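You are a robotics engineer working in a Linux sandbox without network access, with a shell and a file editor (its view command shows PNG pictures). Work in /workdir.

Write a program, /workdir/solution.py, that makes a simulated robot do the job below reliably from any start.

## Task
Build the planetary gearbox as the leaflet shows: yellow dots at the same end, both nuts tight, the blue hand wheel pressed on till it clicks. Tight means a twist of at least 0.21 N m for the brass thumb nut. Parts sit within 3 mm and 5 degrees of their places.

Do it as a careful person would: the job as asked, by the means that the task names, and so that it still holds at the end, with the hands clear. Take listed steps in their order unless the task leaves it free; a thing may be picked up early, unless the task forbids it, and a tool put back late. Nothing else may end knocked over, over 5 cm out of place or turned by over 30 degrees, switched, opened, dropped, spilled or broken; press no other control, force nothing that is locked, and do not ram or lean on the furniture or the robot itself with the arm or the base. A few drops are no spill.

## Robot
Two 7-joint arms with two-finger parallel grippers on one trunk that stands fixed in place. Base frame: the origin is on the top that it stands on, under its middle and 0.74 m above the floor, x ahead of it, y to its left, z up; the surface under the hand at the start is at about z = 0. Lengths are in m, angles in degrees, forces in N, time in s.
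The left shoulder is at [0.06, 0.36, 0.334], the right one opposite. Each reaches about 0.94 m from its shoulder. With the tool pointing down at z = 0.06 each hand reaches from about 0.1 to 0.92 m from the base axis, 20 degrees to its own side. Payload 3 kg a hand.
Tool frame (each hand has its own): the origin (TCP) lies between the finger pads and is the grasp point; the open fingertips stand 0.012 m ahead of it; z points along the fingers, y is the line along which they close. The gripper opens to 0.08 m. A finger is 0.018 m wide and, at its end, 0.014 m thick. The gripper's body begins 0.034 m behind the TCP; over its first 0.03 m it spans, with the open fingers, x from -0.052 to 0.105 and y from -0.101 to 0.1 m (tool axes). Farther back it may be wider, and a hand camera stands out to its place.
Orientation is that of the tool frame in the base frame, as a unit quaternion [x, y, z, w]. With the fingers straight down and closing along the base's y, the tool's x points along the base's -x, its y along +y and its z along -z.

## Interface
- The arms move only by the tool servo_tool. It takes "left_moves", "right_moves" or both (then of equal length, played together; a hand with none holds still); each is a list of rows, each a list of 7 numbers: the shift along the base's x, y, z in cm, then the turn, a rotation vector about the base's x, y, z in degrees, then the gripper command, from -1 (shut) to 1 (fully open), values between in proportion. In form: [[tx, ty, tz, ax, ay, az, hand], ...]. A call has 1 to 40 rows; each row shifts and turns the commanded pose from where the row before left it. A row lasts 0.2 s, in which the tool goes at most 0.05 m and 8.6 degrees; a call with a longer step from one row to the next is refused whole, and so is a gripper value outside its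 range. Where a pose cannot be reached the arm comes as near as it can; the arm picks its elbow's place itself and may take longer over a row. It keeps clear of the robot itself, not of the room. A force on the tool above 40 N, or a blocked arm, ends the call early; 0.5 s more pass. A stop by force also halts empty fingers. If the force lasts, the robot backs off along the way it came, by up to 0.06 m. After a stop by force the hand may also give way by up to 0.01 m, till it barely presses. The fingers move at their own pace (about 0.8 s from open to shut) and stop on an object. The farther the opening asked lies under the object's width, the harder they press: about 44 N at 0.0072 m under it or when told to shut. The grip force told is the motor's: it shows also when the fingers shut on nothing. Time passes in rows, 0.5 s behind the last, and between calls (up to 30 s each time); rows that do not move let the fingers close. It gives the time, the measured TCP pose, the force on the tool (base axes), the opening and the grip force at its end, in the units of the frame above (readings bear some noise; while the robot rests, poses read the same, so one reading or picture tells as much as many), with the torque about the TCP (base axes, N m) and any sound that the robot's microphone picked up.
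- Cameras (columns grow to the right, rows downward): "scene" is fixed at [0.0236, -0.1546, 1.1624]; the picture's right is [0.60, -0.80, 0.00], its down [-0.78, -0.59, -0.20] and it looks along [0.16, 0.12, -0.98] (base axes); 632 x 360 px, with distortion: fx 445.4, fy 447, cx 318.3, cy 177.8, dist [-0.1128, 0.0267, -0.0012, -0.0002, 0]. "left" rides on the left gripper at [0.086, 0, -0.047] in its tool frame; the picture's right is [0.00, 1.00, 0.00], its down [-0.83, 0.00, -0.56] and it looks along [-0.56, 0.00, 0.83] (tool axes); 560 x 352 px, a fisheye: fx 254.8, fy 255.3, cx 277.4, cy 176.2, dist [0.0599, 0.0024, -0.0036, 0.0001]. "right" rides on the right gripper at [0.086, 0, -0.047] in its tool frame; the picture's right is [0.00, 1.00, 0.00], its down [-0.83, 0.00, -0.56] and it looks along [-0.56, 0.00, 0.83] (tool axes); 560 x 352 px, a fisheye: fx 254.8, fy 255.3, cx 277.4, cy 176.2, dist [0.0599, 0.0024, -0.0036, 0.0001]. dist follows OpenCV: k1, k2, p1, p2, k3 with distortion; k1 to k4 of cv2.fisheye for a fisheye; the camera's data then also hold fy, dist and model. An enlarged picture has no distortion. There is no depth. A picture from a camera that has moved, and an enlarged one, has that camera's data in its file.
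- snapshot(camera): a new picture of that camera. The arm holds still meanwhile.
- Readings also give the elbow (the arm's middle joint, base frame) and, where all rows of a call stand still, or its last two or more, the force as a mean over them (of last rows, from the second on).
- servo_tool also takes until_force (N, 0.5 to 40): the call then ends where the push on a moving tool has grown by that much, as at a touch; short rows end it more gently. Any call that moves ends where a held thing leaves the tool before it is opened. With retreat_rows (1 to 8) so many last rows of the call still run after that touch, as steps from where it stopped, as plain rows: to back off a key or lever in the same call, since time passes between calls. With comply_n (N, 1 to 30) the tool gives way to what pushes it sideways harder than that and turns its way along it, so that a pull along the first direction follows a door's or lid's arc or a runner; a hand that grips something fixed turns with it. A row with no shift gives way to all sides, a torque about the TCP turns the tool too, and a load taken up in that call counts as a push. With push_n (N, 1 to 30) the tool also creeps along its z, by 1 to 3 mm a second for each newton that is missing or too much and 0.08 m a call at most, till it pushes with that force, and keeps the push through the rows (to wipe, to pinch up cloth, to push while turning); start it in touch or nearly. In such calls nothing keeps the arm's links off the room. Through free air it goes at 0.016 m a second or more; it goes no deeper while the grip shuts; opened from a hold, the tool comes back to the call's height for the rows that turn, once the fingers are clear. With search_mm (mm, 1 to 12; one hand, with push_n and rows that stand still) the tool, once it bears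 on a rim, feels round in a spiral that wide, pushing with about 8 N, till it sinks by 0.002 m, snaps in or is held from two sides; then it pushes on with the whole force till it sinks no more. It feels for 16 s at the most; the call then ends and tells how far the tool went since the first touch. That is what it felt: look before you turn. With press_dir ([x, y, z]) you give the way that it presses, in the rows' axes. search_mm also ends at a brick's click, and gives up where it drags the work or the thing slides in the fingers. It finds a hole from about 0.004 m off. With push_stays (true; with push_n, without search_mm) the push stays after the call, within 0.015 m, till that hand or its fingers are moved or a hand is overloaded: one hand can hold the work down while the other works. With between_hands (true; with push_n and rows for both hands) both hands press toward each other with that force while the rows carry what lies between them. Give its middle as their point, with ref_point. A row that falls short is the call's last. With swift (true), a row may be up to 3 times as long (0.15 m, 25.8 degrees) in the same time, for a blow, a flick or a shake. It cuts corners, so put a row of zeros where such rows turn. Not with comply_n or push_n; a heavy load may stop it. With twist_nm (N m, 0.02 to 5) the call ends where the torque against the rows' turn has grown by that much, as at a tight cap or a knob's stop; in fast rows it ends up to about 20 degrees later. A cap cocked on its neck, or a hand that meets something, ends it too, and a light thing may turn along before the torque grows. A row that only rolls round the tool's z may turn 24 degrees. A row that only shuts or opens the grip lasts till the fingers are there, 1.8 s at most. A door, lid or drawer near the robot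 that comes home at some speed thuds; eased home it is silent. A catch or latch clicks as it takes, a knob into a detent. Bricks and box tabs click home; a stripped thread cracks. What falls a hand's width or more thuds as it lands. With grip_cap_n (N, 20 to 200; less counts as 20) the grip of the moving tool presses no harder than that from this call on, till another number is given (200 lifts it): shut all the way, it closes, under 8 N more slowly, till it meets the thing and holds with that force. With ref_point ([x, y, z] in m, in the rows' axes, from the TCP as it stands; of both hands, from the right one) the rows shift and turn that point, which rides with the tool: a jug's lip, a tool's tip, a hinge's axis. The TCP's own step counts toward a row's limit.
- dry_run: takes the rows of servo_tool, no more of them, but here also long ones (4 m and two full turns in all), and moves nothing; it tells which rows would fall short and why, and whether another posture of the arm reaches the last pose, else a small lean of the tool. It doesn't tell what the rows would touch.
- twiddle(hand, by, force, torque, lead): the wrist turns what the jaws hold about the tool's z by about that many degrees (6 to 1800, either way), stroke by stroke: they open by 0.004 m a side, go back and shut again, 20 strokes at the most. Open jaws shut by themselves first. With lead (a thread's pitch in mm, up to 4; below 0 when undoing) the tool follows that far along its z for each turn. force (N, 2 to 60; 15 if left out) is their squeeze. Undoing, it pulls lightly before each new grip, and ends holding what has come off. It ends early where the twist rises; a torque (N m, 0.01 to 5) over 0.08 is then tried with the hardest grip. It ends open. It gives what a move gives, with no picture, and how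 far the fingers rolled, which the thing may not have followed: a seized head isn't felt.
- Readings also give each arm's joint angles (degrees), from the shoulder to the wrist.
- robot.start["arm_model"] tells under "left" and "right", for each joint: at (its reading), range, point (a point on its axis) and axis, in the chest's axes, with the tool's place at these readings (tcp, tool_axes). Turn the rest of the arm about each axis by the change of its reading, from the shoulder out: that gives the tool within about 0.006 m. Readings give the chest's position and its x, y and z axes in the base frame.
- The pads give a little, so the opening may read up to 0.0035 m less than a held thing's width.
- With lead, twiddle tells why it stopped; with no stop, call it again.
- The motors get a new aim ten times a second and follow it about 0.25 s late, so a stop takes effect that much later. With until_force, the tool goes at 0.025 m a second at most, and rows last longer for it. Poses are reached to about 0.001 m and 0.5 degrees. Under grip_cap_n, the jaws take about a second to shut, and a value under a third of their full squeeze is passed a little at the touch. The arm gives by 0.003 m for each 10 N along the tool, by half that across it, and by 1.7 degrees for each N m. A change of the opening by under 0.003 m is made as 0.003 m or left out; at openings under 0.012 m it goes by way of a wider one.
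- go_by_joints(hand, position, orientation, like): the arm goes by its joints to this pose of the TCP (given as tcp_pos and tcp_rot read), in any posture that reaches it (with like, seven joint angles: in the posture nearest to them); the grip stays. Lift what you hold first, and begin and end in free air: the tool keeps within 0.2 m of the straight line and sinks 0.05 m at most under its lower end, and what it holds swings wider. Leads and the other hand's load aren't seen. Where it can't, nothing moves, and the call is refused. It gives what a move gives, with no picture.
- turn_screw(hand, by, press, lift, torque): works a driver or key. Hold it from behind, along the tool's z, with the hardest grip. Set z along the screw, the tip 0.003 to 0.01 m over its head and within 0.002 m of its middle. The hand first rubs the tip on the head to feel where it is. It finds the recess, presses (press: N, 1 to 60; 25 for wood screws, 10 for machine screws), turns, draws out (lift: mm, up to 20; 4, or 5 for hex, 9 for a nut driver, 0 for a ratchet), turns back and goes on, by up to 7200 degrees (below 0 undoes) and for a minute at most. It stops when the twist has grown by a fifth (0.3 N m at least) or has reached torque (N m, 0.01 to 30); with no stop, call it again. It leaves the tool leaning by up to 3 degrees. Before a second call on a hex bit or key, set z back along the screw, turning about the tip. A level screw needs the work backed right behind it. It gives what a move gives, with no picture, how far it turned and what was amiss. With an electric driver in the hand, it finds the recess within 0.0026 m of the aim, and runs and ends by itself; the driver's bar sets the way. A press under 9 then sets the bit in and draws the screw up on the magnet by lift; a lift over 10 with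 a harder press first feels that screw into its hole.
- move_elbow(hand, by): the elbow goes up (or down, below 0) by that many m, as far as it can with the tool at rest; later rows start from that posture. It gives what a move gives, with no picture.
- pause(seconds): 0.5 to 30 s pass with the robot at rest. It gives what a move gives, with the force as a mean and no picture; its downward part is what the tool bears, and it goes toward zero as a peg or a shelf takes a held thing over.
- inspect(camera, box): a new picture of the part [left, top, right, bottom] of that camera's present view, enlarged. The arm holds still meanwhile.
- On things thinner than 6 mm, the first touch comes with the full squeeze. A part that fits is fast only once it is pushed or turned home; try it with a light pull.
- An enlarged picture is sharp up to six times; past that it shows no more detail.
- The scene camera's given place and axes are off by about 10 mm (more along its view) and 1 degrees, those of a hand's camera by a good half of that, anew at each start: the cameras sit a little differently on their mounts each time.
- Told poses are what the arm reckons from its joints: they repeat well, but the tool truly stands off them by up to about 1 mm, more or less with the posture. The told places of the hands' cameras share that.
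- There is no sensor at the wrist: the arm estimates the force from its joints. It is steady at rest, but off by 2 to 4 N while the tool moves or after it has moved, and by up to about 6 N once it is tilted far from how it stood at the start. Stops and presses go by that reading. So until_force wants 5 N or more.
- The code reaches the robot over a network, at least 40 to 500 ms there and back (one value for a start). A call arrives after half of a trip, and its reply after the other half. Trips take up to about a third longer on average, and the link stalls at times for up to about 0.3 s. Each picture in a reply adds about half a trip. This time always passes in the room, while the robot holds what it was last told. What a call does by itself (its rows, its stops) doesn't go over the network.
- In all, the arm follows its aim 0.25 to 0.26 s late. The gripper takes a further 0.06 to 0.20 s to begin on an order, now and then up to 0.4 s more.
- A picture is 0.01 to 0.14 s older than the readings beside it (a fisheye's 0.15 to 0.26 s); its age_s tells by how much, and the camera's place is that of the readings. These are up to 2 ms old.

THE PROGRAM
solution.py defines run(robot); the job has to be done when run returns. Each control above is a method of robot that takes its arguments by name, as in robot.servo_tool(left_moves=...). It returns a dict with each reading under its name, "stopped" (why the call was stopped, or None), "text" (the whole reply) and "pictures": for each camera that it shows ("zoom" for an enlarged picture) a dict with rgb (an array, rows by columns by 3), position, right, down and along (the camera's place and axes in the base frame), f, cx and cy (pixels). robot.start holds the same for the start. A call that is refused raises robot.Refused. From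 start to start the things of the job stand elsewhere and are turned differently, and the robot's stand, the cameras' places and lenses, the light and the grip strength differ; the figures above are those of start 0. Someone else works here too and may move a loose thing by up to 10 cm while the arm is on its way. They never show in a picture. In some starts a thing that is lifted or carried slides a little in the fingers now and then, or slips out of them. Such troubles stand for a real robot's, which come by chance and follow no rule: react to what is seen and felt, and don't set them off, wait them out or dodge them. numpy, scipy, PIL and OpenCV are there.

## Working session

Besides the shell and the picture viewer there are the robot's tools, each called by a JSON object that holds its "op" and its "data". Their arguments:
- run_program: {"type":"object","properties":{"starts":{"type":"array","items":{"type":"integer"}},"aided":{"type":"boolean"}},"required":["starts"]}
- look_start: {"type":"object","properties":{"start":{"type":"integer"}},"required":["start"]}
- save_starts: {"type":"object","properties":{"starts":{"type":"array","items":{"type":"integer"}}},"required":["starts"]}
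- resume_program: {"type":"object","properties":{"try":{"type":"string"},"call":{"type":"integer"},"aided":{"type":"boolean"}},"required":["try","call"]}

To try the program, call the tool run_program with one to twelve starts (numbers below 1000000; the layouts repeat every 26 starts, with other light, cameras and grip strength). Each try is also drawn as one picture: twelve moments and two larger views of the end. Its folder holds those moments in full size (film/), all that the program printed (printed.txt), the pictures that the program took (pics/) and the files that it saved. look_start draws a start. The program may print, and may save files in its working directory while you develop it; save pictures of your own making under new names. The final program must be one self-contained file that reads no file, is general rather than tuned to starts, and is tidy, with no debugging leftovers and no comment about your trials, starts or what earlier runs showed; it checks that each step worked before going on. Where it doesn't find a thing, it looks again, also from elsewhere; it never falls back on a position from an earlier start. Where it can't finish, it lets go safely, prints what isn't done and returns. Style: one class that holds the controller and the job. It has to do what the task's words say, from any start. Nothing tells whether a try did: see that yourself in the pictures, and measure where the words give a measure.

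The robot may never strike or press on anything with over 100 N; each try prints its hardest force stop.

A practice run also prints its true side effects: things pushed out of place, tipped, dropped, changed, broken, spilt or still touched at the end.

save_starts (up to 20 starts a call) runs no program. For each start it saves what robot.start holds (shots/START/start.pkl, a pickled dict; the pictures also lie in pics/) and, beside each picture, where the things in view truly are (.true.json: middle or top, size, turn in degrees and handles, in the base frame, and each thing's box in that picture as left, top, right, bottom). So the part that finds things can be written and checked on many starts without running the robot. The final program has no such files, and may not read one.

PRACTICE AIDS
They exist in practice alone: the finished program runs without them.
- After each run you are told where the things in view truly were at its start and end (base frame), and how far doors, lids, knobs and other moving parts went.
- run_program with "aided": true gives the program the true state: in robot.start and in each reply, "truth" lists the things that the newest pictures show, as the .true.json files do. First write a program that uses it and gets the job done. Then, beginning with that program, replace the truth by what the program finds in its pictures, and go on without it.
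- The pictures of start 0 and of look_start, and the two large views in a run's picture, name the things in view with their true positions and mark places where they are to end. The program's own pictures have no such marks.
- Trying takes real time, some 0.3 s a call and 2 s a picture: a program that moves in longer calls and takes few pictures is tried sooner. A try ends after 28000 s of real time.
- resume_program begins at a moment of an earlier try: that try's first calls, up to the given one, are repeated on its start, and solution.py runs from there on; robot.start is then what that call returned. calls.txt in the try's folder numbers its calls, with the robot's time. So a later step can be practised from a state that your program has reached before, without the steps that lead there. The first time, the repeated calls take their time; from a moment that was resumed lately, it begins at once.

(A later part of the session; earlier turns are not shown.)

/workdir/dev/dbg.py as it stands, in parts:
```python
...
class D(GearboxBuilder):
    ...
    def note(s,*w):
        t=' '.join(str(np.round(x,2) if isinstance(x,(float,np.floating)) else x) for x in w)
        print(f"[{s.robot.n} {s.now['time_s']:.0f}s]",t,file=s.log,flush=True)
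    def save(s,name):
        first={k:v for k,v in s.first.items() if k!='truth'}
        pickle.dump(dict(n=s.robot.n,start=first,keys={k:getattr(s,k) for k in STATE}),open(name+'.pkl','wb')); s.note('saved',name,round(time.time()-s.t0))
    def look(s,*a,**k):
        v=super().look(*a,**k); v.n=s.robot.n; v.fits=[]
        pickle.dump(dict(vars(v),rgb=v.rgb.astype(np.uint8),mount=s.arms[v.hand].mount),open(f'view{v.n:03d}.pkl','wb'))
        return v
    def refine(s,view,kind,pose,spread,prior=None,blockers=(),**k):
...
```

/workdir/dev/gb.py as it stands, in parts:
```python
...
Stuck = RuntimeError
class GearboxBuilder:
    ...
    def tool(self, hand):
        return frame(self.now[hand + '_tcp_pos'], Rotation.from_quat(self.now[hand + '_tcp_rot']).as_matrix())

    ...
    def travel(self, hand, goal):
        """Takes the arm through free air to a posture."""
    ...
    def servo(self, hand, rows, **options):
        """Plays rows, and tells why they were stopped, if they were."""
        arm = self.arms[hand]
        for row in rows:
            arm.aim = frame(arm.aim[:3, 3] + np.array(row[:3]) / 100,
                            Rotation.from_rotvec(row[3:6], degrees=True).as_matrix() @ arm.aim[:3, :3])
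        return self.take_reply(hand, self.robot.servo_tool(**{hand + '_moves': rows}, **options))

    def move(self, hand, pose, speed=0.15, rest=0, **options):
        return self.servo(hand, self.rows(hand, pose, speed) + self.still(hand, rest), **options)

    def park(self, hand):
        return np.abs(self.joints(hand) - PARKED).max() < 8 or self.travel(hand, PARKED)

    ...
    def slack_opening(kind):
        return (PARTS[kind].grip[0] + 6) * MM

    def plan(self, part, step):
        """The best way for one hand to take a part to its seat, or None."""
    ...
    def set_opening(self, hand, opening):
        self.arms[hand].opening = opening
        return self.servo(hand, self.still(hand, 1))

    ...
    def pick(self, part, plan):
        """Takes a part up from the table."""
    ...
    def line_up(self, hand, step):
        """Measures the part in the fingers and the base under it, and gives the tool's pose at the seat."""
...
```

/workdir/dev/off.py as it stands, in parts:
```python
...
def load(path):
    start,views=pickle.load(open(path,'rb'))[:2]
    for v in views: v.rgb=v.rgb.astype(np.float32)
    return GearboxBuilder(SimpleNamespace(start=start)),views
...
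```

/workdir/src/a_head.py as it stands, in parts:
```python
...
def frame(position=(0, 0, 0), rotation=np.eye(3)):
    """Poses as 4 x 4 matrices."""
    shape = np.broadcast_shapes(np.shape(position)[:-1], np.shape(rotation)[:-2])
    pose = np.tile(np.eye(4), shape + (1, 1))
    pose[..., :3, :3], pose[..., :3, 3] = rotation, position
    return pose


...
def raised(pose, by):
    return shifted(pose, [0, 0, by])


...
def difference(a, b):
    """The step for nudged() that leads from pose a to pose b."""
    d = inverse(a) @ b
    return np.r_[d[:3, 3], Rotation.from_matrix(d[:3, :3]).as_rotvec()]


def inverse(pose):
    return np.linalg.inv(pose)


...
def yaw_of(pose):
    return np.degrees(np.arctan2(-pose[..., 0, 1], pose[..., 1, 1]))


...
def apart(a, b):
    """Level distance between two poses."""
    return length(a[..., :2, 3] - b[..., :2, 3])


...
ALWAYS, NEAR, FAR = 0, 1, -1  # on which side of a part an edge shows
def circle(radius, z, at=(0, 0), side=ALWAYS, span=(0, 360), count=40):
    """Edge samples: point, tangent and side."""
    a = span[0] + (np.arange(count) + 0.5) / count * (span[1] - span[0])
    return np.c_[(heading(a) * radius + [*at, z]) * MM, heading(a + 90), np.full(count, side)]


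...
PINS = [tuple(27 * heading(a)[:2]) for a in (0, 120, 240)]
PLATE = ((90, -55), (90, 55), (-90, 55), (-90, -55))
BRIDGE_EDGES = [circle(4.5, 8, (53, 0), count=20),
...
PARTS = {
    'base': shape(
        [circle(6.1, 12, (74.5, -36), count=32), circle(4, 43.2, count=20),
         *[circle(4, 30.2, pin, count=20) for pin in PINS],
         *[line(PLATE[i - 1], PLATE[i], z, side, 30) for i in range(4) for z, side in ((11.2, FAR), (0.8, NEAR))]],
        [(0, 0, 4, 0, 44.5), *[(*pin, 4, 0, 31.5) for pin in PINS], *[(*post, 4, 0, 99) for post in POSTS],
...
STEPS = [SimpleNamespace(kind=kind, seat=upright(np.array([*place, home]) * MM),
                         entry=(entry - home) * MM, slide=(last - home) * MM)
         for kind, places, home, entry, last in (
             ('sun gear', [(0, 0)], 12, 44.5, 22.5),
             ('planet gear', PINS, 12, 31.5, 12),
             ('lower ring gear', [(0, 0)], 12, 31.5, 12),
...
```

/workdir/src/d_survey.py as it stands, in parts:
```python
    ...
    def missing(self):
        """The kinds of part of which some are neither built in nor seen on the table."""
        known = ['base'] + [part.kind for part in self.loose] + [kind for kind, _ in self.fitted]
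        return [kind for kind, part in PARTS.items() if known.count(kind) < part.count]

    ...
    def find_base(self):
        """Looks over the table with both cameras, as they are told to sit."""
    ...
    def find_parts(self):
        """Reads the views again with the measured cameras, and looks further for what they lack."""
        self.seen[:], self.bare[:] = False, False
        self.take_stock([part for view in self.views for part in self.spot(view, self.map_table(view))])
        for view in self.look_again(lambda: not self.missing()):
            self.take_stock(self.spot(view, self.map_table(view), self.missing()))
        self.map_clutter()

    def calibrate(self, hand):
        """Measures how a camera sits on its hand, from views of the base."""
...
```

```bash
cd /workdir; cat src/d_survey.py
```

```text
    # ------------------------------------------------------------ finding things

    def robot_in(self, view):
        """The pixels of a view that the robot itself may cover."""
        covered = np.zeros(view.rgb.shape[:2], np.uint8)
        own = np.c_[self.ball_centres(self.link_poses(view.hand, view.joints[view.hand]))[0], ARM_BALLS[:, 4]]
        balls = np.r_[self.robot_balls(view.hand, view.joints[self.other(view.hand)]), own[ARM_LINKS < 4]]
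        shell = unit(lattice(*[(-1, -0.4, 0.4, 1)] * 3))
        fingers = np.r_[FINGER_POINTS + [0.004, 0, 0.004], FINGER_POINTS - [0.004, 0.004, 0], FINGER_POINTS + [0, 0.012, 0.004]]
        clouds = [ball[:3] + (ball[3] + 0.006) * shell for ball in balls]
        clouds += [carry(view.tool, (fingers + [0, view.opening / 2, 0]) * [1, side, 1]) for side in (-1, 1)]
        for cloud in clouds:
            cloud = cloud[carry(inverse(self.camera(view)), cloud)[:, 2] > 0.03]
            if len(cloud):
                cv2.fillConvexPoly(covered, cv2.convexHull(self.project(view, cloud).astype(np.int32)), 1)
        return covered > 0

    def table_in(self, view):
        """The cells of the map that a view shows, and those of them that are bare table."""
        grey = np.log(cv2.GaussianBlur(view.rgb, (0, 0), 1.6).mean(2) + 10)
        red, _, blue = cv2.split(np.log(cv2.GaussianBlur(view.rgb, (0, 0), 2.5) + 6))
        plain = np.ones(grey.shape, bool)
        for channel, limit in ((grey, 0.007), (red - blue, 0.004)):
            slope = np.hypot(cv2.Sobel(channel, -1, 1, 0), cv2.Sobel(channel, -1, 0, 1)) / 8
            plain &= slope < limit + 2.5 * np.percentile(slope, 25)
        layers = np.dstack([~self.robot_in(view), ndimage.binary_erosion(plain), grey]).astype(np.float32)
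        seen, plain, grey = cv2.split(self.sample(layers, self.project(view, MAP_POINTS)))
        seen = (seen > 0.9) & (length(MAP_POINTS[..., :2] - self.camera(view)[:2, 3]) < 0.55)
        labels, count = ndimage.label(ndimage.binary_opening(seen & (plain > 0.9)))
        trusted = labels[(self.bare & (MAP_X < 0.46) | MAP_MIDDLE) & (labels > 0)]
        if not len(trusted):
            return seen, labels < 0
        shades = ndimage.mean(grey, labels, np.arange(count + 1))
        table = (np.bincount(trusted, minlength=count + 1) > 250) & (np.abs(shades - np.median(shades[trusted])) < 0.45)
        return seen, table[labels]

    def map_table(self, view):
        """Adds a view to the map, and sets the side wall where the bare table is last seen."""
        seen, bare = self.table_in(view)
        self.seen |= seen
        self.bare |= bare
        front = MAP_X[:, 0] < 0.5
        shown, open_ = self.seen[front].sum(0), ndimage.binary_erosion(self.bare[front], np.ones((1, 7))).sum(0)
        ends = (MAP_Y[0] < -0.5) & ((shown < 40) | (open_ < 0.25 * shown))
        self.wall_y = min(MAP_Y[0, ends].max(), -0.52)
        return bare

    def spot(self, view, bare, kinds=PARTS):
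        """Everything in a view that looks like a part, with a score each."""
        if bare.sum() < 1000:
            return []
        eye, level, cell = self.camera(view)[:3, 3], 0.018, 0.9 * MM
        table = MAP_POINTS[bare]
        corner = table[:, :2].min(0) - 0.02
        cells = ((table[:, :2].max(0) + 0.02 - corner) / cell).astype(int)
        slopes = self.slopes(self.from_above(view, level, corner, cell, cells), 0.9)
        white = np.median(self.sample(view.rgb, self.project(view, table[None, ::17]))[0], 0)
        found = []
        for kind in kinds:
            part = PARTS[kind]
            z, _, radii = part.mark
            gain = (eye[2] - level) / (eye[2] - z * MM)
            radii = np.array(radii) * MM * gain / cell
            u, v = np.meshgrid(*[np.arange(-int(radii.max()) - 2, int(radii.max()) + 3)] * 2)
            rings = np.clip(1 - np.abs(np.hypot(u, v) - radii[:, None, None]), 0, 1)
            rings = (rings / rings.sum((1, 2), keepdims=True)).mean(0) / (u * u + v * v + 1e-9)
            scores = (cv2.filter2D(slopes[..., 0], -1, rings * (u * u - v * v))
                      + cv2.filter2D(slopes[..., 1], -1, rings * 2 * u * v))
            for peak in np.argwhere((scores > 0.55) & (scores == cv2.dilate(scores, np.ones((15, 15))))):
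                mark = eye + (np.r_[corner + peak * cell, level] - eye) / gain
                if self.tint_misfit(view, kind, mark, white) > 1:
                    continue
                pose, score = upright(mark * [1, 1, 0]), scores[tuple(peak)]
                if part.radius > 0.04:
                    pose, score = self.fit_to_mark(view, kind, mark)
                if score > (0.78 if part.radius < 0.04 else 0.7 if part.mark[1][0] else 0.5) and self.bare_share(bare, pose, part.radius) > 0.35:
                    found.append(SimpleNamespace(kind=kind, pose=pose, score=score))
        return found

    def tint(self, view, centre, radius, white):
        """Redness, blueness and brightness of a level ring, against the table's colour."""
        ring = self.project(view, centre + radius * MM * heading(np.arange(0, 360, 15)))
        red, green, blue = (np.median(self.sample(view.rgb, ring[None])[0], 0) + 2) / (white + 2)
        total = red + green + blue
        return np.array([(red - green) / total, (blue - green) / total, np.log(total / 3)])

    def tint_misfit(self, view, kind, mark, white):
        """Under one where the colours round a mark are those of its part."""
        return max(np.max(np.abs(self.tint(view, mark, radius, white) - TINTS[name][0]) / TINTS[name][1])
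                   for radius, name in PARTS[kind].tints)

    def fit_to_mark(self, view, kind, mark):
        """The pose of a large part whose rim or yellow dot is known, and how well its edges fit."""
        z, offset, _ = PARTS[kind].mark
        yaws = np.arange(0, 360, 3.0 if offset[0] else 360.0)
        pose = self.search(view, kind, upright(mark - turn('z', yaws) @ [*offset, z] * MM, yaws), 2 * MM, 1.2 * MM)
        fit = self.refine(view, kind, pose, (0.01, 0.01, 0.01, 0.1, 0.1, 5), width=2.5 * MM)
        centre = self.on_level(view, self.project(view, carry(fit.pose, np.array([[0, 0, z * MM]])))[0], z * MM)
        shown = len(self.visible_edges(view, kind, fit.pose)) / len(PARTS[kind].edges)
        return upright(centre * [1, 1, 0], yaw_of(fit.pose)), (fit.support + 0.15) * min(1, shown / 0.5)

    def bare_share(self, bare, pose, radius):
        """On what share of its sides a thing has bare table next to it."""
        around = pose[:3, 3] + (radius + np.array([0.01, 0.02, 0.03]))[:, None, None] * heading(np.arange(0, 360, 10))
        return self.sample(bare.astype(np.float32), (around[..., 1::-1] - MAP_CORNER[::-1]) / MAP_CELL).max(0).mean()

    def overlap(self, a, b):
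        """Whether two parts would stand in each other."""
        first, second = self.columns_of(a.kind, a.pose), self.columns_of(b.kind, b.pose)
        return (cdist(first[:, :2], second[:, :2]) - first[:, 2:3] - second[:, 2]).min() < -0.004

    def take_stock(self, sightings):
        """Adds parts to the list of loose ones, the large and the clear ones first."""
        for part in sorted(sightings, key=lambda part: -part.score - (PARTS[part.kind].radius > 0.04)):
            others = self.loose + [SimpleNamespace(kind='base', pose=self.base)]
            if part.kind in self.missing() and not any(self.overlap(part, other) for other in others):
                self.loose.append(part)

    def forget(self, part):
        self.loose = [other for other in self.loose if other is not part]

    def missing(self):
        """The kinds of part of which some are neither built in nor seen on the table."""
        known = ['base'] + [part.kind for part in self.loose] + [kind for kind, _ in self.fitted]
        return [kind for kind, part in PARTS.items() if known.count(kind) < part.count]

    def explained(self, margin):
        """The cells of the map at or near a known part or the robot's feet."""
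        feet = [(*arm.shoulder[:2], 0.11, 0, 0) for arm in self.arms.values()] + [(0, 0, 0.09, 0, 0)]
        cells = np.zeros(MAP_SHAPE, np.uint8)
        for x, y, radius, _, _ in np.r_[self.columns(), feet]:
            row, column = np.round(([x, y] - MAP_CORNER) / MAP_CELL).astype(int).tolist()
            cv2.circle(cells, (column, row), int((radius + margin) / MAP_CELL), 1, -1)
        return cells > 0

    def map_clutter(self):
        """Distances to the other things on the bench: low ones in front, and leaflets that lean back."""
        taken = ndimage.binary_opening(~self.bare & ~self.explained(0.018) & (MAP_X > 0.12), iterations=3)
        labels = ndimage.label(taken)[0]
        taken = (taken & (np.bincount(labels.ravel()) > 1500)[labels])[::2, ::2]
        cell = 2 * MAP_CELL
        heights = np.minimum(0.065, 2.5 * cell * ndimage.distance_transform_edt(taken))
        for row in range(int(0.46 / cell), len(taken)):
            before = ndimage.maximum_filter1d(heights[row - 1], 1 if row % 3 else 3)
            heights[row] = taken[row] * np.minimum(before + 1.2 * cell, 0.3)
        self.clutter = ndimage.distance_transform_edt(heights[..., None] <= cell * np.arange(81) + 0.001, cell)

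    # ------------------------------------------------------------ looking round

    def viewpoints(self, hand, point, distance, leans):
        """Free tool poses from which the camera faces a point, the steepest first."""
        lean, yaw = lattice(leans, sorted(np.arange(-180, 180, 20), key=abs)).T
        poses = pointing_down([0, 0, 0], yaw, lean)
        poses = shifted(poses, point - carry(poses @ self.arms[hand].mount, np.array([[0, 0.1 * -distance, distance]]))[:, 0])
        return poses[np.minimum(*self.hand_gap(hand, poses, 0.08, self.columns())) > 0.03]

    def go_to_one(self, hand, poses, among):
        """Goes to whichever of the first few reachable poses suits the arm best."""
        options = []
        for pose in poses:
            found = self.posture(hand, [pose])
            if found and self.travel_gap(hand, found[1])[0] > 0.02:
                options.append((found[0] + 0.02 * len(options), found[1]))
            if len(options) >= among:
                break
        for _, joints in sorted(options, key=lambda option: option[0])[:3]:
            if self.travel(hand, joints):
                return not self.servo(hand, self.still(hand, 1))
        return False

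    def wide_view(self, hands, place, shuffled=False):
        """A view of the table round a place, by the first hand that gets there, or None."""
        point = np.array([*place[:2], 0.0])
        for hand, distance in [(hand, distance) for distance in (0.37, 0.28) for hand in hands]:
            self.park(self.other(hand))
            self.arms[hand].opening = 0.08
            poses = self.viewpoints(hand, point, distance, (34, 20, 6, -8))
            if self.go_to_one(hand, self.random.permutation(poses) if shuffled else poses, 3 if shuffled else 12):
                return self.look(hand, point, 0.61 * distance)
        return None

    @staticmethod
    def hands_for(place):
        return HANDS if place[1] > -0.05 else HANDS[::-1]

    def doubtful_places(self):
        """Places worth another look: things not made out, then table not seen, then anywhere."""
        inside = (MAP_Y > self.wall_y + 0.03) & (MAP_Y < 0.5) & (MAP_X > 0.04) & (MAP_X < self.wall_x - 0.04)
        unknown = ndimage.binary_opening(~self.bare & ~self.explained(0.018) & inside, iterations=3)
        labels, count = ndimage.label(unknown)
        sizes = np.bincount(labels.ravel())
        places = [MAP_POINTS[labels == k].mean(0) for k in range(1, count + 1) if sizes[k] < 6000]
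        unseen = ndimage.distance_transform_edt(unknown & ~self.seen)
        while unseen.max() > 6:
            places.append(MAP_POINTS[np.unravel_index(unseen.argmax(), MAP_SHAPE)])
            unseen[length(MAP_POINTS - places[-1]) < 0.15] = 0
        return places + list(self.random.permutation(lattice((0.2, 0.45), np.arange(self.wall_y + 0.15, 0.4, 0.2), [0])))

    def look_again(self, enough, first=()):
        """Takes further views of the table, and hands them out one by one, till there is enough."""
        visited = []
        while not enough() and len(visited) < 16:
            fresh = [place for place in [*first, *self.doubtful_places()]
                     if all(length(place - old) > 0.06 for old in visited)]
            if not fresh:
                return
            visited.append(fresh[0])
            view = self.wide_view(self.hands_for(fresh[0]), fresh[0], shuffled=len(visited) > 1)
            if view:
                yield view

    def find_base(self):
        """Looks over the table with both cameras, as they are told to sit."""
        for hand in HANDS:
            for place in SURVEY[hand]:
                view = self.wide_view([hand], place) if place[1] > self.wall_y - 0.03 else None
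                if view:
                    self.views.append(view)
                    self.map_table(view)
        sightings = [base for view in self.views for base in self.spot(view, self.table_in(view)[1], ['base'])]
        for view in self.look_again(lambda: sightings):
            self.views.append(view)
            sightings += self.spot(view, self.map_table(view), ['base'])
        if not sightings:
            raise Stuck('the base was not found')
        self.base = max(sightings, key=lambda base: base.score).pose

    def find_parts(self):
        """Reads the views again with the measured cameras, and looks further for what they lack."""
        self.seen[:], self.bare[:] = False, False
        self.take_stock([part for view in self.views for part in self.spot(view, self.map_table(view))])
        for view in self.look_again(lambda: not self.missing()):
            self.take_stock(self.spot(view, self.map_table(view), self.missing()))
        self.map_clutter()

    def calibrate(self, hand):
        """Measures how a camera sits on its hand, from views of the base."""
        arm, centre = self.arms[hand], self.base[:3, 3] + [0, 0, 0.02]
        self.park(self.other(hand))
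        poses, shots = self.viewpoints(hand, centre, 0.25, (0, 28, -14)), []
        while len(shots) < 5 and len(poses):
            novelty = np.min([np.full(len(poses), 9.0)] + [length((poses - shot.tool)[:, :3, :3].reshape(-1, 9))
                                                           for shot in shots], 0)
            poses = poses[np.argsort(-novelty, kind='stable')]
            if not self.go_to_one(hand, poses, 3):
                break
            view = self.look(hand, centre, 0.125)
            poses = poses[length((poses - view.tool)[:, :3, :3].reshape(-1, 9)) > 0.1]
            pose = self.search(view, 'base', self.base @ upright([0, 0, 0], np.arange(-6, 7, 1.5)), 0.035, 1.5 * MM)
            for width in (6 * MM, 2 * MM):
                fit = self.refine(view, 'base', pose, (0.02, 0.02, 0.02, 3, 3, 5), width=width)
                pose = fit.pose
            if fit.support > 0.55:
                spread = inverse(fit.weight + np.eye(6)) + np.diag([0.0004] * 3 + [0.002] * 3) ** 2
                shots.append(SimpleNamespace(tool=view.tool, base=inverse(self.camera(view)) @ pose,
                                             weight=np.linalg.cholesky(inverse(spread)).T))
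        if len(shots) < 3:
            raise Stuck(f'the {hand} camera could not be measured')

        def misses(x):
            mount, base = nudged(arm.told_mount, x[:6]), nudged(self.base, x[6:])
            return np.concatenate([x / [0.01, 0.01, 0.01, 0.02, 0.02, 0.02, 0.05, 0.05, 0.0005, 0.002, 0.002, 0.2]]
                                  + [shot.weight @ difference(shot.tool @ mount @ shot.base, base) for shot in shots])

        solution = least_squares(misses, np.zeros(12), x_scale=0.001, loss='soft_l1', f_scale=2).x
        self.note('calib', hand, len(shots), (solution * 1000).round(1), np.abs(misses(solution)[12:]).max().round(1))
        arm.mount = nudged(arm.told_mount, solution[:6])
        self.base = on_table(nudged(self.base, solution[6:]))
```

```bash
cd /workdir; cat src/e_handle.py dev/dbg.py dev/exp_put.py dev/off.py dev/ba3.py solution.py src/build.sh; ls runs
```

```text
    # ------------------------------------------------------------ choosing grips

    @staticmethod
    def grip_on(kind, yaw, lean):
        """Tool poses on a part's own axes; a leaning tool keeps its fingertips as high."""
        slant = np.radians(lean)
        height = PARTS[kind].grip[1] + 12 * (np.cos(slant) - 1) + 9 * abs(np.sin(slant))
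        return pointing_down([0, 0, height * MM], yaw, lean)

    @staticmethod
    def grip_yaws(kind):
        yaws = np.arange(0, 360, 15.0)
        return yaws[np.abs(np.sin(np.radians(yaws))) < 0.72] if PARTS[kind].mark[1][0] else yaws

    def stations(self, hand, kind, pose, lean, opening, columns, high):
        """For each grip yaw that works on a part at this pose: its cost, and the posture high over it."""
        yaws = self.grip_yaws(kind)
        tools = pose @ self.grip_on(kind, yaws, lean)
        parts, room = self.hand_gap(hand, tools, opening, columns, PARKED)
        found = {}
        for yaw, tool, part_gap, room_gap in zip(yaws, tools, parts, room):
            if part_gap > 0.0012 and room_gap > 0.005:
                best = self.posture(hand, [raised(tool, high - pose[2, 3]), tool], PARKED)
                if best:
                    tight = 3 * max(0, 1 - part_gap / 0.012) ** 2 + 3 * max(0, 1 - room_gap / 0.03) ** 2
                    found[yaw] = (best[0] + tight, best[1])
        return found

    def pick_stations(self, hand, part, lean):
        return self.stations(hand, part.kind, part.pose, lean, self.wide_opening(part.kind),
                             self.columns(without=part), 0.06)

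    def put_stations(self, hand, step, lean):
        pose = self.base @ raised(step.seat, step.slide)
        return self.stations(hand, step.kind, pose, lean, self.slack_opening(step.kind), self.columns(), 0.125)

    @staticmethod
    def wide_opening(kind):
        return min(0.08, (PARTS[kind].grip[0] + 20) * MM)

    @staticmethod
    def slack_opening(kind):
        return (PARTS[kind].grip[0] + 6) * MM

    def plan(self, part, step):
        """The best way for one hand to take a part to its seat, or None."""
        options = []
        for lean in (0, 18, -18):
            for hand in self.hands_for(part.pose[:3, 3]):
                picks = self.pick_stations(hand, part, lean)
                puts = self.put_stations(hand, step, lean) if picks else {}
                for a, (pick_cost, pick) in picks.items():
                    for b, (put_cost, put) in puts.items():
                        if a == b or not PARTS[part.kind].mark[1][0]:
                            cost = pick_cost + put_cost + length(pick - put) / 300 + abs(lean) / 18
                            options.append(SimpleNamespace(cost=cost, hand=hand, lean=lean, pick_yaw=a, put_yaw=b,
                                                           pick=pick, put=put))
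            if options and min(option.cost for option in options) < 4:
                break
        return min(options, key=lambda option: option.cost, default=None)

    # ------------------------------------------------------------ handling

    def set_opening(self, hand, opening):
        self.arms[hand].opening = opening
        return self.servo(hand, self.still(hand, 1))

    def look_closely(self, hand, part):
        """Measures a loose part from the hand over it, and tells whether it is there."""
        shape_ = PARTS[part.kind]
        view = self.look(hand, part.pose[:3, 3] + [0, 0, shape_.height / 2], shape_.radius + 0.025)
        yaws = np.arange(-8, 9, 2.0) if shape_.mark[1][0] else np.zeros(1)
        blockers = [self.columns(without=part)]
        pose = self.search(view, part.kind, part.pose @ upright([0, 0, 0], yaws), 0.015, 0.6 * MM, blockers)
        fit = self.refine(view, part.kind, pose, (0.005, 0.005, 0.0003, 0.2, 0.2, 4 if len(yaws) > 1 else 0.01), blockers=blockers)
        self.note('close', part.kind, (fit.pose - part.pose)[:3, 3] * 1000, fit.support)
        if fit.support > 0.4:
            part.pose = fit.pose
        return fit.support > 0.4

    def pick(self, part, plan):
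        """Takes a part up from the table."""
        hand, arm = plan.hand, self.arms[plan.hand]
        self.park(self.other(hand))
        if not self.travel(hand, plan.pick):
            return False
        self.set_opening(hand, self.wide_opening(part.kind))
        if not self.look_closely(hand, part):
            return False
        grip = self.grip_on(part.kind, plan.pick_yaw, plan.lean)
        tool = upright(part.pose[:3, 3], yaw_of(part.pose)) @ grip
        self.move(hand, raised(tool, 0.03))
        self.move(hand, tool, 0.025, until_force=8)
        self.note('at grip', (self.tool(hand) - tool)[:3, 3] * 1000)
        self.set_opening(hand, 0.0)
        self.note('gripped', self.now[hand + '_width'] * 1000, self.now[hand + '_grasp_force'], self.now[hand + '_force'])
        held = inverse(self.tool(hand)) @ part.pose @ upright([0, 0, 0], plan.pick_yaw - plan.put_yaw)
        held[1, 3] = 0
        arm.load = SimpleNamespace(kind=part.kind, pose=held)
        self.forget(part)
        self.move(hand, raised(tool, 0.06))
        return True

    def line_up(self, hand, step):
        """Measures the part in the fingers and the base under it, and gives the tool's pose at the seat."""
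        load = self.arms[hand].load
        held = self.tool(hand) @ load.pose
        size = PARTS[load.kind]
        view = self.look(hand, held[:3, 3] + [0, 0, size.height / 2], size.radius + 0.012)
        yaw = 1.5 if size.mark[1][0] else 0.01
        pose = self.search(view, load.kind, [held], 0.004, 0.4 * MM)
        fit = self.refine(view, load.kind, pose, (0.002, 0.002, 0.0005, 1, 1, yaw), prior=held)
        self.note('in hand', difference(held, fit.pose) * [1000, 1000, 1000, 57, 57, 57], fit.support)
        load.pose = inverse(view.tool) @ fit.pose
        view = self.look(hand, self.base[:3, 3] + [0, 0, 0.012], 0.13)
        blockers = [self.columns_of(kind, self.base @ seat) for kind, seat in self.fitted] + [self.columns_of(load.kind, fit.pose)]
        fit = self.refine(view, 'base', self.base, (0.002, 0.002, 0.0005, 0.15, 0.15, 1), blockers=blockers, width=2 * MM)
        self.note('base', difference(self.base, fit.pose) * [1000, 1000, 1000, 57, 57, 57], fit.support)
        self.base = on_table(fit.pose)
        return fit.pose @ step.seat @ inverse(load.pose)
import sys,time,pickle,os; sys.path.insert(0,'/workdir/dev')
from gb import *
np.set_printoptions(precision=2,suppress=True,linewidth=200)
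class Counting:
    def __init__(s,r,n=0): s._r=r; s.n=n; s.start=r.start; s.Refused=r.Refused
    def __getattr__(s,k):
        f=getattr(s._r,k)
        def g(*a,**kw):
            s.n+=1
            return f(*a,**kw)
        return g
STATE=('arms','loose','fitted','base','seen','bare','wall_y')
class D(GearboxBuilder):
    quiet=False
    def __init__(s,robot,state=None):
        S=pickle.load(open(state,'rb')) if state else None
        r=Counting(robot,S['n'] if S else 0)
        if S: r.start=S['start']
        super().__init__(r); s.first=r.start; s.log=open('log.txt','w'); s.t0=time.time()
        if S:
            for k in S['keys']: setattr(s,k,S['keys'][k])
            s.now=robot.start; s.map_clutter()
    def note(s,*w):
        t=' '.join(str(np.round(x,2) if isinstance(x,(float,np.floating)) else x) for x in w)
        print(f"[{s.robot.n} {s.now['time_s']:.0f}s]",t,file=s.log,flush=True)
    def save(s,name):
        first={k:v for k,v in s.first.items() if k!='truth'}
        pickle.dump(dict(n=s.robot.n,start=first,keys={k:getattr(s,k) for k in STATE}),open(name+'.pkl','wb')); s.note('saved',name,round(time.time()-s.t0))
    def look(s,*a,**k):
        v=super().look(*a,**k); v.n=s.robot.n; v.fits=[]
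        pickle.dump(dict(vars(v),rgb=v.rgb.astype(np.uint8),mount=s.arms[v.hand].mount),open(f'view{v.n:03d}.pkl','wb'))
        return v
    def refine(s,view,kind,pose,spread,prior=None,blockers=(),**k):
        f=super().refine(view,kind,pose,spread,prior,blockers,**k)
        view.fits=[x for x in view.fits if x[0]!=kind]+[(kind,f.pose,blockers)]
        im=np.ascontiguousarray(np.clip(view.rgb*min(2.5,200/np.percentile(view.rgb,97)),0,255).astype(np.uint8)[...,::-1])
        for kd,p,bl in view.fits:
            for q in s.project(view,carry(p,s.visible_edges(view,kd,p,bl)[:,:3])): cv2.circle(im,tuple((q*16).round().astype(int).tolist()),14,(255,0,255) if kd=='base' else (0,255,0),-1,cv2.LINE_AA,4)
        cv2.putText(im,str(view.n),(4,22),0,.8,(255,255,255),2)
        cv2.imwrite(f'fit{view.n:03d}.jpg',im)
        return f
    def take_reply(s,hand,reply):
        if reply['stopped']: s.note('  stop:',reply['stopped'][:95])
        return super().take_reply(hand,reply)
import sys; sys.path.insert(0,'/workdir/dev')
from dbg import *
def put(b,step):
    parts=sorted([p for p in b.loose if p.kind==step.kind],key=lambda p:apart(p.pose,b.base))
    part=parts[0]; t=time.time(); plan=b.plan(part,step)
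    b.note('PLAN',step.kind,plan.hand,plan.lean,plan.pick_yaw,plan.put_yaw,plan.cost,time.time()-t)
    hand=plan.hand; arm=b.arms[hand]
    assert b.pick(part,plan)
    assert b.travel(hand,plan.put)
    goal=b.base@step.seat@inverse(arm.load.pose); rise=step.entry
    b.move(hand,raised(goal,rise+0.012),rest=2)
    goal=b.line_up(hand,step)
    b.move(hand,raised(goal,rise+0.004),rest=1)
    b.note('above',(b.tool(hand)-goal)[:3,3]*1000,b.now[hand+'_force'])
    low=raised(goal,step.slide or -0.002)
    for k in range(4):
        st=b.move(hand,low,0.02,until_force=6)
        b.note('down',(b.tool(hand)-goal)[:3,3]*1000,b.now[hand+'_force'],b.now[hand+'_wrist_torque'])
        if (b.tool(hand)-goal)[2,3]<step.slide+0.0012: break
    else: 
        b.look(hand,b.base[:3,3]+[0,0,.03],.07); raise Stuck('jam')
    b.set_opening(hand,b.slack_opening(step.kind)); arm.load=None
    b.fitted.append((step.kind,step.seat))
    b.move(hand,frame([*goal[:2,3],0.14],goal[:3,:3]),rest=2)
    v=b.look(hand,(b.base@step.seat)[:3,3]+[0,0,.01],PARTS[step.kind].radius+.03)
    f=b.refine(v,step.kind,b.base@step.seat,(.001,.001,.003,1,1,.01))
    b.note('seated',difference(b.base@step.seat,f.pose)*[1000,1000,1000,57,57,57],f.support)
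def run(robot):
    b=D(robot)
    b.park('right'); b.park('left')
    b.find_base()
    for hand in ('right','left'):
        b.calibrate(hand); b.note('base',b.base[:3,3]*1000,yaw_of(b.base))
    b.find_parts(); b.note(b.missing(),b.wall_y)
    b.save('s0')
    for i,step in enumerate(STEPS[:7]):
        put(b,step); b.save(f's{i+1}')
import sys,pickle,time,copy,json,glob; sys.path.insert(0,'/workdir/dev')
from gb import *
from montage import montage
def load(path):
    start,views=pickle.load(open(path,'rb'))[:2]
    for v in views: v.rgb=v.rgb.astype(np.float32)
    return GearboxBuilder(SimpleNamespace(start=start)),views
def bgr(v): return np.ascontiguousarray(np.clip(v.rgb,0,255).astype(np.uint8)[...,::-1])
def draw(b,v,im,kind,pose,col=(0,255,0),k=1,blockers=()):
    for p in b.project(v,carry(pose,b.visible_edges(v,kind,pose,blockers)[:,:3])):
        p=((p+.5)*k-.5).round().astype(int)
        if 0<=p[0]<im.shape[1] and 0<=p[1]<im.shape[0]: im[p[1],p[0]]=col
def truth(s):
    out=[]
    for f in glob.glob(f'/workdir/shots/{s%26}/pics/*.true.json'):
        J=json.load(open(f)); J=J['things'] if isinstance(J,dict) else J
        for t in J:
            k=t['name'].replace('gearbox base','base'); p=t.get('centre')
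            if p and not any(k==a and np.hypot(p[0]-q[0],p[1]-q[1])<.002 for a,q,_ in out): out.append((k,np.array(p),t))
    return out
np.set_printoptions(precision=2,suppress=True,linewidth=200)
def restore(path):
    S=pickle.load(open(path,'rb')); b=GearboxBuilder(SimpleNamespace(start=S['start']))
    for k in S['keys']: setattr(b,k,S['keys'][k])
    b.now=dict(b.now)
    for h in HANDS: b.now[h+'_joint angles']=list(PARKED)
    b.map_clutter(); return b
def showmap(b):
    H=(b.clutter<=0).sum(2)*5.0
    im=cv2.resize(np.dstack([H*0,H*.8,np.clip(H*4,0,255)]).astype(np.uint8),MAP_SHAPE[::-1],interpolation=0)
    im[b.bare]=np.maximum(im[b.bare],90); im[b.explained(0),0]=255; im[~b.seen,0]=120
    return np.ascontiguousarray(im[::-1,::-1])
def getview(b,run,n):
    d=pickle.load(open(f'/workdir/runs/{run}/view{n:03d}.pkl','rb')); v=SimpleNamespace(**d)
    if v.rgb is not None: v.rgb=v.rgb.astype(np.float32); return v
    vs=sorted(glob.glob(f'/workdir/runs/{run}/view*.pkl')); fs=sorted(glob.glob(f'/workdir/runs/{run}/pics/*_zoom.png'))[-len(vs):]
    v.rgb=cv2.imread(fs[vs.index(f'/workdir/runs/{run}/view{n:03d}.pkl')])[...,::-1].astype(np.float32); return v
def over(b,v,items,k=2,crop=None,gain=None):
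    im=cv2.resize(np.ascontiguousarray(np.clip(v.rgb*(gain or min(2.5,200/np.percentile(v.rgb,97))),0,255).astype(np.uint8)[...,::-1]),None,fx=k,fy=k,interpolation=cv2.INTER_CUBIC)
    for kind,pose,col in items:
        for q in b.project(v,carry(pose,b.visible_edges(v,kind,pose)[:,:3])): cv2.circle(im,tuple((((q+.5)*k-.5)*16).round().astype(int).tolist()),14,col,-1,cv2.LINE_AA,4)
    return im if crop is None else im[crop[1]*k:crop[3]*k,crop[0]*k:crop[2]*k]
U=np.array([1000,1000,1000,57.3,57.3,57.3])
from off import *
import re
def groups(kind):
    E=PARTS[kind].edges; key=[]; names=[]
    g=np.zeros(len(E),int); 
    # split by (z, side, radius of curvature)
    for i,e in enumerate(E):
        j=i+1 if i+1<len(E) and abs(E[i+1,2]-e[2])<1e-9 and length(E[i+1,:3]-e[:3])<.0065 and E[i+1,6]==e[6] and length(E[i+1,3:6]-e[3:6])<.6 else i-1
        dt=length(E[j,3:6]-e[3:6]); r=length(E[j,:3]-e[:3])/dt*1000 if dt>1e-6 else 999
        k=(round(e[2]*1000,2),int(e[6]),round(r,1))
        if k not in key: key.append(k)
        g[i]=key.index(k)
    return g,key
def ba(b,obs,kind,fix=(),sig=(.0004,.002),mount=True,prior=(.5,1.),width=(1.2,.8,.6,.5),free=None):
    """obs: list of [view,pose,blockers]; all views of one run share the pose if obs[i][3] is the same id"""
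    g,key=groups(kind); E0=PARTS[kind].edges.copy(); N=np.cross(E0[:,3:6],[0,0,1]); G=len(key)
    ids=sorted({o[3] for o in obs}); n=len(obs); P=2*G+6*n+12+3*len(ids); x=np.zeros(P)
    m0={h:b.arms[h].mount.copy() for h in HANDS}
    S=np.r_[np.tile(np.array(prior)*MM,G),np.tile([sig[0]]*3+[sig[1]]*3,n),np.tile([.005]*3+[.01]*3,2)*(1 if mount else 1e-3),np.tile([.005,.005,.02],len(ids))]
    for k in fix: S[k]=1e-7
    def model(x):
        E=E0.copy(); E[:,:3]+=N*x[0:2*G:2][g][:,None]; E[:,2]+=x[1:2*G:2][g]; return E
    def setup(x,i):
        v,pose,_,id_=obs[i]; h=HANDS.index(v.hand); o=2*G+6*n
        b.arms[v.hand].mount=nudged(getattr(v,'mount',m0[v.hand]) if not mount else m0[v.hand],x[o+6*h:o+6*h+6]); q=x[o+12+3*ids.index(id_):][:3]
        return nudged(nudged(pose,np.r_[q[:2],0,0,0,q[2]]),x[2*G+6*i:2*G+6*i+6])
    for wd in width:
        A=np.diag(1/S**2); B=-x/S**2; st=[]
        for i,(v,_,bl,id_) in enumerate(obs):
            pose=setup(x,i); E=model(x); PARTS[kind].edges=np.c_[E,np.arange(len(E))]
            V=b.visible_edges(v,kind,pose,bl); idx=V[:,7].astype(int); px,nm=b.outline(v,V,pose); sc=b.scale(v,pose[:3,3]); w=max(2,wd*MM*sc)
            off,cl=b.edge_offsets(v,px,nm,w); W=cl/(1+(off/(w/2))**2)**2/(max(1.2,.2*MM*sc))**2
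            J=np.zeros((len(idx),P)); o=2*G+6*n; h=HANDS.index(v.hand)
            for k in [*range(2*G),*range(2*G+6*i,2*G+6*i+6),*range(o+6*h,o+6*h+6),*range(o+12+3*ids.index(id_),o+15+3*ids.index(id_))]:
                y=x.copy(); y[k]+=1e-5; J[:,k]=((b.project(v,carry(setup(y,i),model(y)[idx,:3]))-px)*nm).sum(1)/1e-5
            A+=J.T@(W[:,None]*J); B+=J.T@(W*off); st.append(np.c_[g[idx],cl*(np.abs(off)<w*.6),np.abs(off)/sc*1000])
        x+=np.linalg.solve(A,B)
    C=np.sqrt(np.diag(inverse(A))); st=np.concatenate(st); PARTS[kind].edges=model(x)
    for k in range(G):
        s=st[st[:,0]==k]
        print(f'{kind} z{key[k][0]} side{key[k][1]} r{key[k][2]}: dr {x[2*k]*1000:+.2f}±{C[2*k]*1000:.2f} dz {x[2*k+1]*1000:+.2f}±{C[2*k+1]*1000:.2f} n{len(s)} sup {s[:,1].mean() if len(s) else 0:.2f} mad {np.median(s[:,2]) if len(s) else 0:.2f}')
    out=[setup(x,i) for i in range(n)]
    return x[2*G:2*G+6*n].reshape(-1,6)*U,x[2*G+6*n:2*G+6*n+12].reshape(2,6)*U,x[2*G+6*n+12:],out
if __name__=='__main__':
    b=restore('runs/017_start0/s0.pkl'); obs=[]
    for run,ns in (('017_start0',(34,37,40,43,46,49,55,58,61,64,67,78)),('013_start0',(34,37,40,43,46,51,54,57,60,63)),('015_start0',(117,))):
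        for n in ns:
            v=getview(b,run,n); obs.append([v,raised(b.base,.0005),(),(run=='017_start0',v.hand)])
    r=ba(b,obs,'base',width=(2.5,1.5,1,.8,.6)); print(r[0],r[1],r[2]*1000,sep='\n')
import sys; sys.path.insert(0,'/workdir/dev')
from dbg import *
def run(robot):
    b=D(robot,'/workdir/runs/017_start0/s0.pkl'); hand='left'; arm=b.arms[hand]
    arm.aim=b.tool(hand); arm.opening=0; T0=b.tool(hand); goal=shifted(T0,-np.array([.57,-.19,36.44])*MM)
    def rep(n): b.note(n,(b.tool(hand)-goal)[:3,3]*1000,b.now[hand+'_force'],b.now.get(hand+'_mean force'),b.now[hand+'_wrist_torque'])
    for z in (34,33,32,31,30,29,28,27,26,24,20):
        b.move(hand,raised(goal,z*MM),0.02,rest=3); rep(z)
        if b.now[hand+'_force'][2]>14: break
    b.look(hand,b.base[:3,3]+[0,0,.05],.025)
    b.move(hand,raised(goal,36*MM),rest=1); rep('up')
    b.move(hand,raised(goal,10*MM),.02,until_force=12); rep('12N'); b.note(b.now['text'][:900])
    b.move(hand,raised(goal,36*MM),rest=1); rep('up')
    b.move(hand,raised(goal,10*MM),.01,comply_n=2,until_force=12); rep('comply'); b.note(b.now['text'][:300])
    arm.aim=b.tool(hand)
    b.move(hand,raised(goal,34*MM),rest=1); rep('up')
    b.servo(hand,b.still(hand,8),push_n=6,comply_n=2); rep('push'); b.note(b.now['text'][:300])
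#!/bin/bash
cd /workdir; cat src/[a-z]_*.py > dev/gb.py
002_start1
004_start0
005_start0
006_start0
007_start0
008_start0
009_start0
010_start0
011_start0
011_start10
011_start18
012_start0
012_start29
012_start34
012_start35
012_start39
012_start43
012_start44
013_start0
014_start0
015_start0
016_start0
017_start0
018_start0
```

View /workdir/start0/pics/000_scene.png

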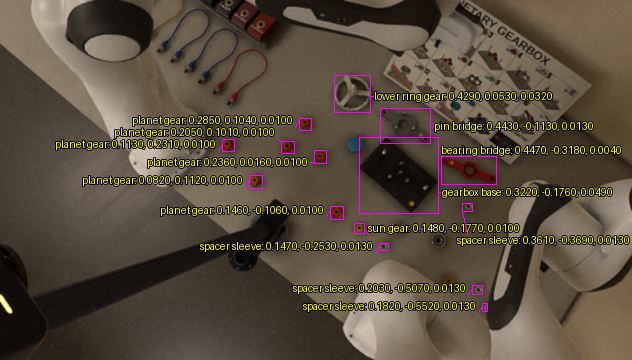

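```bash
cd /workdir; ls runs/017_start0 runs/018_start0 | head -80; cat runs/017_start0/log.txt | tail -30; cat runs/018_start0/log.txt
```

```text
runs/017_start0:
calls.txt
film
film.png
fit009.jpg
fit012.jpg
fit019.jpg
fit022.jpg
fit025.jpg
fit034.jpg
fit037.jpg
fit040.jpg
fit043.jpg
fit046.jpg
fit049.jpg
fit055.jpg
fit058.jpg
fit061.jpg
fit064.jpg
fit067.jpg
fit070.jpg
fit077.jpg
fit078.jpg
log.txt
pics
printed.txt
s0.pkl
solution.py
view006.pkl
view009.pkl
view012.pkl
view015.pkl
view019.pkl
view022.pkl
view025.pkl
view028.pkl
view031.pkl
view034.pkl
view037.pkl
view040.pkl
view043.pkl
view046.pkl
view049.pkl
view055.pkl
view058.pkl
view061.pkl
view064.pkl
view067.pkl
view070.pkl
view077.pkl
view078.pkl
view084.pkl

runs/018_start0:
calls.txt
film
film.png
log.txt
pics
printed.txt
solution.py
view079.pkl
[49 74s] calib right 5 [ -2.5   4.3  10.2 -12.1  17.3   4.9  -4.6   2.8   1.2   2.2   1.9 -15.2] 7.2
[49 74s] base [ 321.63 -176.34    0.  ] -94.73
[67 108s] calib left 5 [  4.1   0.1 -11.1   0.7   6.3   0.1   0.1  -0.5   0.7  -2.   -0.7   2.4] 4.3
[67 108s] base [ 321.14 -176.43    0.  ] -94.6
[67 108s] [] -0.72
[67 108s] saved s0 110
[67 108s] PLAN sun gear left 0 180.0 315.0 2.7 1.36
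[70 124s] close sun gear [-0.17 -0.44  0.05] 0.73
[72 127s] at grip [ 0.31 -0.   -0.15]
[73 128s] gripped 14.1 43.6 [0.9, 1.5, -0.5]
[77 132s] in hand [ 0.3  -0.5  -0.24 -0.1  -0.11  0.  ] 0.72
[78 132s] base [-0.41 -0.16  0.67 -0.07  0.07  0.05] 0.76
[79 133s] above [ 0.57 -0.19 36.44] [0.8, -0.2, 0.5]
[80 133s]   stop: stopped in row 4 (left hand): the force on the tool changed by as much as was asked; the comman
[80 135s] down [ 0.07 -0.89 30.04] [0.8, -0.1, 1.2] [-0.08, 0.1, 0.25]
[81 135s]   stop: stopped in row 2 (left hand): the force on the tool changed by as much as was asked; the comman
[81 136s] down [-0.13 -0.49 29.94] [-1.6, 0.4, 0.8] [-0.28, -0.13, 0.02]
[82 136s]   stop: stopped in row 2 (left hand): the force on the tool changed by as much as was asked; the comman
[82 137s] down [-0.03 -0.69 29.94] [-0.5, -0.3, 1.8] [-0.11, -0.12, 0.07]
[83 137s]   stop: stopped in row 2 (left hand): the force on the tool changed by as much as was asked; the comman
[83 138s] down [-0.23 -0.89 29.74] [0.2, 0.5, 0.9] [-0.09, 0.01, -0.08]
[68 136s] 34 [-0.73  0.21 34.34] [0.4, 0.2, -0.3] [0.44, 0.24, -0.26] [-0.1, 0.02, 0.19]
[69 137s] 33 [-0.53  0.11 33.44] [-0.2, 0.2, -0.3] [-0.2, 0.17, -0.38] [-0.06, -0.07, 0.2]
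[70 139s] 32 [-0.73  0.11 32.44] [0.1, 0.1, -0.5] [0.06, 0.09, -0.49] [-0.04, -0.05, 0.15]
[71 140s] 31 [-0.73  0.21 31.34] [0.5, -0.1, 0.2] [0.4, 0.01, 0.17] [0.0, -0.06, 0.17]
[72 141s] 30 [-0.63  0.11 30.54] [0.4, -1.4, 0.4] [0.42, -1.19, 0.38] [0.07, -0.06, 0.21]
[73 143s] 29 [-0.33 -0.19 30.14] [0.5, -1.6, 2.6] [0.14, -1.5, 2.46] [0.01, 0.0, 0.2]
[74 144s] 28 [-0.43 -0.69 28.24] [0.4, -2.4, -0.1] [0.53, -2.44, 0.24] [-0.07, 0.04, 0.12]
[75 145s] 27 [-0.43 -0.59 28.04] [0.0, -4.4, 1.0] [0.07, -4.34, 1.03] [-0.16, 0.01, 0.11]
[76 147s] 26 [-0.53 -0.69 26.84] [0.0, -4.3, 1.8] [0.0, -4.2, 1.81] [-0.19, -0.02, 0.1]
[77 148s] 24 [-0.43 -0.79 25.44] [0.1, -4.2, 1.5] [-0.06, -4.23, 1.52] [-0.19, -0.03, 0.09]
[78 149s] 20 [-0.53 -0.59 20.94] [-0.2, -2.2, 1.2] [-0.08, -2.09, 1.26] [-0.31, 0.0, 0.11]
[80 150s] up [-0.43  0.41 35.84] [-0.3, 1.3, 0.3] None [-0.26, -0.07, 0.07]
[81 152s] 12N [-0.43 -0.49 11.14] [0.5, -3.3, 2.3] None [-0.01, 0.04, 0.22]
[81 152s] time_s: 152.4
left_tcp_pos: [0.3212, -0.176, 0.0474]
left_tcp_rot: [0.938, 0.345, 0.004, 0.001]
left_force: [0.5, -3.3, 2.3]
left_wrist_torque: [-0.01, 0.04, 0.22]
left_width: 0.0141
left_grasp_force: 44.6
left_joint angles: [56.5, 34.8, 7.2, 115.9, -9.2, 29.8, -69.2]
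left_elbow: [0.188, 0.1481, 0.547]
right_tcp_pos: [0.4116, -0.3598, 0.7907]
right_tcp_rot: [-0.243, 0.908, -0.089, 0.33]
right_force: [-1.6, 0.3, 0.5]
right_wrist_torque: [0.03, -0.06, 0.07]
right_width: 0.0802
right_grasp_force: 0.1
right_joint angles: [0.1, -40.0, 0.0, 99.9, -0.2, 80.1, -29.9]
right_elbow: [-0.08, -0.36, 0.629]
left joints allow a turn about the tool's z of: [170.0, -220.0]
chest position: [-0.0, 0.0002, 0.3341]
chest axes: [[1.0, 0.0, 0.0], [0.0, 1.0, 0.0], [0.0, 0.0, 1.0]]
[82 153s] up [-0.13  0.51 36.24] [0.9, 1.2, -1.3] None [-0.12, 0.05, -0.02]
[83 156s] comply [-0.33 -0.39  9.84] [1.0, 0.7, 0.2] None [-0.05, 0.01, 0.21]
[83 156s] time_s: 156.5
left_tcp_pos: [0.3213, -0.1759, 0.0461]
left_tcp_rot: [0.932, 0.362, 0.003, -0.004]
left_force: [1.0, 0.7, 0.2]
left_wrist_torque: [-0.05, 0.01, 0.21]
left_width: 0.0141
left_grasp_force: 43.6
left_joint angles: [57.8, 35.0, 6.0, 115.5, -7.5, 30.3, -68.4]
left_elbow: [0.1851, 0.1452, 0
[84 158s] up [ 0.07  0.61 34.54] [0.0, 0.3, 0.4] None [-0.01, -0.2, -0.03]
[85 160s] push [-0.13  0.41 22.74] [0.9, 0.3, 0.2] [-0.2, -0.74, 1.24] [-0.1, 0.02, 0.2]
[85 160s] time_s: 159.6
left_tcp_pos: [0.3215, -0.1751, 0.059]
left_tcp_rot: [0.938, 0.347, -0.002, -0.001]
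left_force: [0.9, 0.3, 0.2]
left_mean force: [-0.2, -0.74, 1.24]
left_wrist_torque: [-0.1, 0.02, 0.2]
left_width: 0.0141
left_grasp_force: 44.2
left_joint angles: [56.4, 33.2, 7.3, 116.2, -7.4, 31.1, -7
```

```bash
cd /workdir; python - <<'E'
import re
p='src/a_head.py'; s=open(p).read()
s=s.replace("PLATE = ((90, -55), (90, 55), (-90, 55), (-90, -55))","PLATE = ((89.8, -54.8), (89.8, 54.8), (-89.8, 54.8), (-89.8, -54.8))")
s=s.replace("[circle(6.1, 12, (74.5, -36), count=32), circle(4, 43.2, count=20),\n         *[circle(4, 30.2, pin, count=20) for pin in PINS],","[circle(6.1, 12.4, (74.5, -36), count=32), circle(4, 42.1, count=20),\n         *[circle(4, 29.1, pin, count=20) for pin in PINS],")
s=s.replace("((11.2, FAR), (0.8, NEAR))","((11.3, FAR), (2.1, NEAR))")
open(p,'w').write(s)
p='src/d_survey.py'; s=open(p).read()
s=s.replace("0.05, 0.05, 0.0005, 0.002, 0.002, 0.2]","0.05, 0.05, 0.0001, 0.001, 0.001, 0.2]")
open(p,'w').write(s)
E
bash src/build.sh
cat > dev/exp_put.py <<'E'
import sys; sys.path.insert(0,'/workdir/dev')
from dbg import *
def fetch(b,step):
    parts=sorted([p for p in b.loose if p.kind==step.kind],key=lambda p:apart(p.pose,b.base))
    part=parts[0]; t=time.time(); plan=b.plan(part,step)
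    b.note('PLAN',step.kind,plan.hand,plan.lean,plan.pick_yaw,plan.put_yaw,plan.cost,time.time()-t)
    hand=plan.hand; arm=b.arms[hand]
    assert b.pick(part,plan)
    assert b.travel(hand,plan.put)
    goal=b.base@step.seat@inverse(arm.load.pose); rise=step.entry
    b.move(hand,raised(goal,rise+0.012),rest=2)
    goal=b.line_up(hand,step)
    b.move(hand,raised(goal,rise+0.004),rest=1)
    rep(b,hand,goal,'above')
    return hand,goal
def rep(b,hand,goal,n): b.note(n,np.r_[(b.tool(hand)-goal)[:3,3]*1000,difference(goal,b.tool(hand))[3:]*57.3],b.now[hand+'_force'],b.now[hand+'_wrist_torque'],b.now[hand+'_width'],b.now.get('sound',''))
def leave(b,hand,step):
    arm=b.arms[hand]
    b.set_opening(hand,b.slack_opening(step.kind)); arm.load=None
    b.fitted.append((step.kind,step.seat))
    T=b.tool(hand); b.move(hand,frame([*T[:2,3],0.14],T[:3,:3]),rest=2)
    v=b.look(hand,(b.base@step.seat)[:3,3]+[0,0,.01],PARTS[step.kind].radius+.03)
    f=b.refine(v,step.kind,b.base@step.seat,(.001,.001,.003,1,1,.01))
    b.note('seated',difference(b.base@step.seat,f.pose)*[1000,1000,1000,57,57,57],f.support)
def put(b,step):
    hand,goal=fetch(b,step); arm=b.arms[hand]
    h=lambda:(b.tool(hand)-goal)[2,3]
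    for k in range(5):
        arm.aim=b.tool(hand)
        st=b.move(hand,raised(arm.aim,(step.slide or -0.003)-h()),0.02,until_force=10,comply_n=2)
        rep(b,hand,goal,'down')
        if h()<step.slide+0.0015: break
        if 'gear' in step.kind:
            arm.aim=b.tool(hand); g=arm.opening/.04-1; w=4*(-1)**k
            b.servo(hand,[[0,0,0,0,0,w,g]]*3+[[0,0,0,0,0,-w,g]]*3,push_n=4); rep(b,hand,goal,'wiggle')
    else: 
        b.look(hand,b.base[:3,3]+[0,0,.03],.07); raise Stuck('jam')
    arm.aim=b.tool(hand)
    leave(b,hand,step)
def run(robot):
    b=D(robot)
    b.park('right'); b.park('left')
    b.find_base()
    for hand in ('right','left'):
        b.calibrate(hand); b.note('base',b.base[:3,3]*1000,yaw_of(b.base))
    b.find_parts(); b.note(b.missing(),b.wall_y)
    b.save('s0')
    for i,step in enumerate(STEPS[:16]):
        put(b,step); b.save(f's{i+1}')
E
cp dev/exp_put.py solution.py
```

```text
(no output)
```

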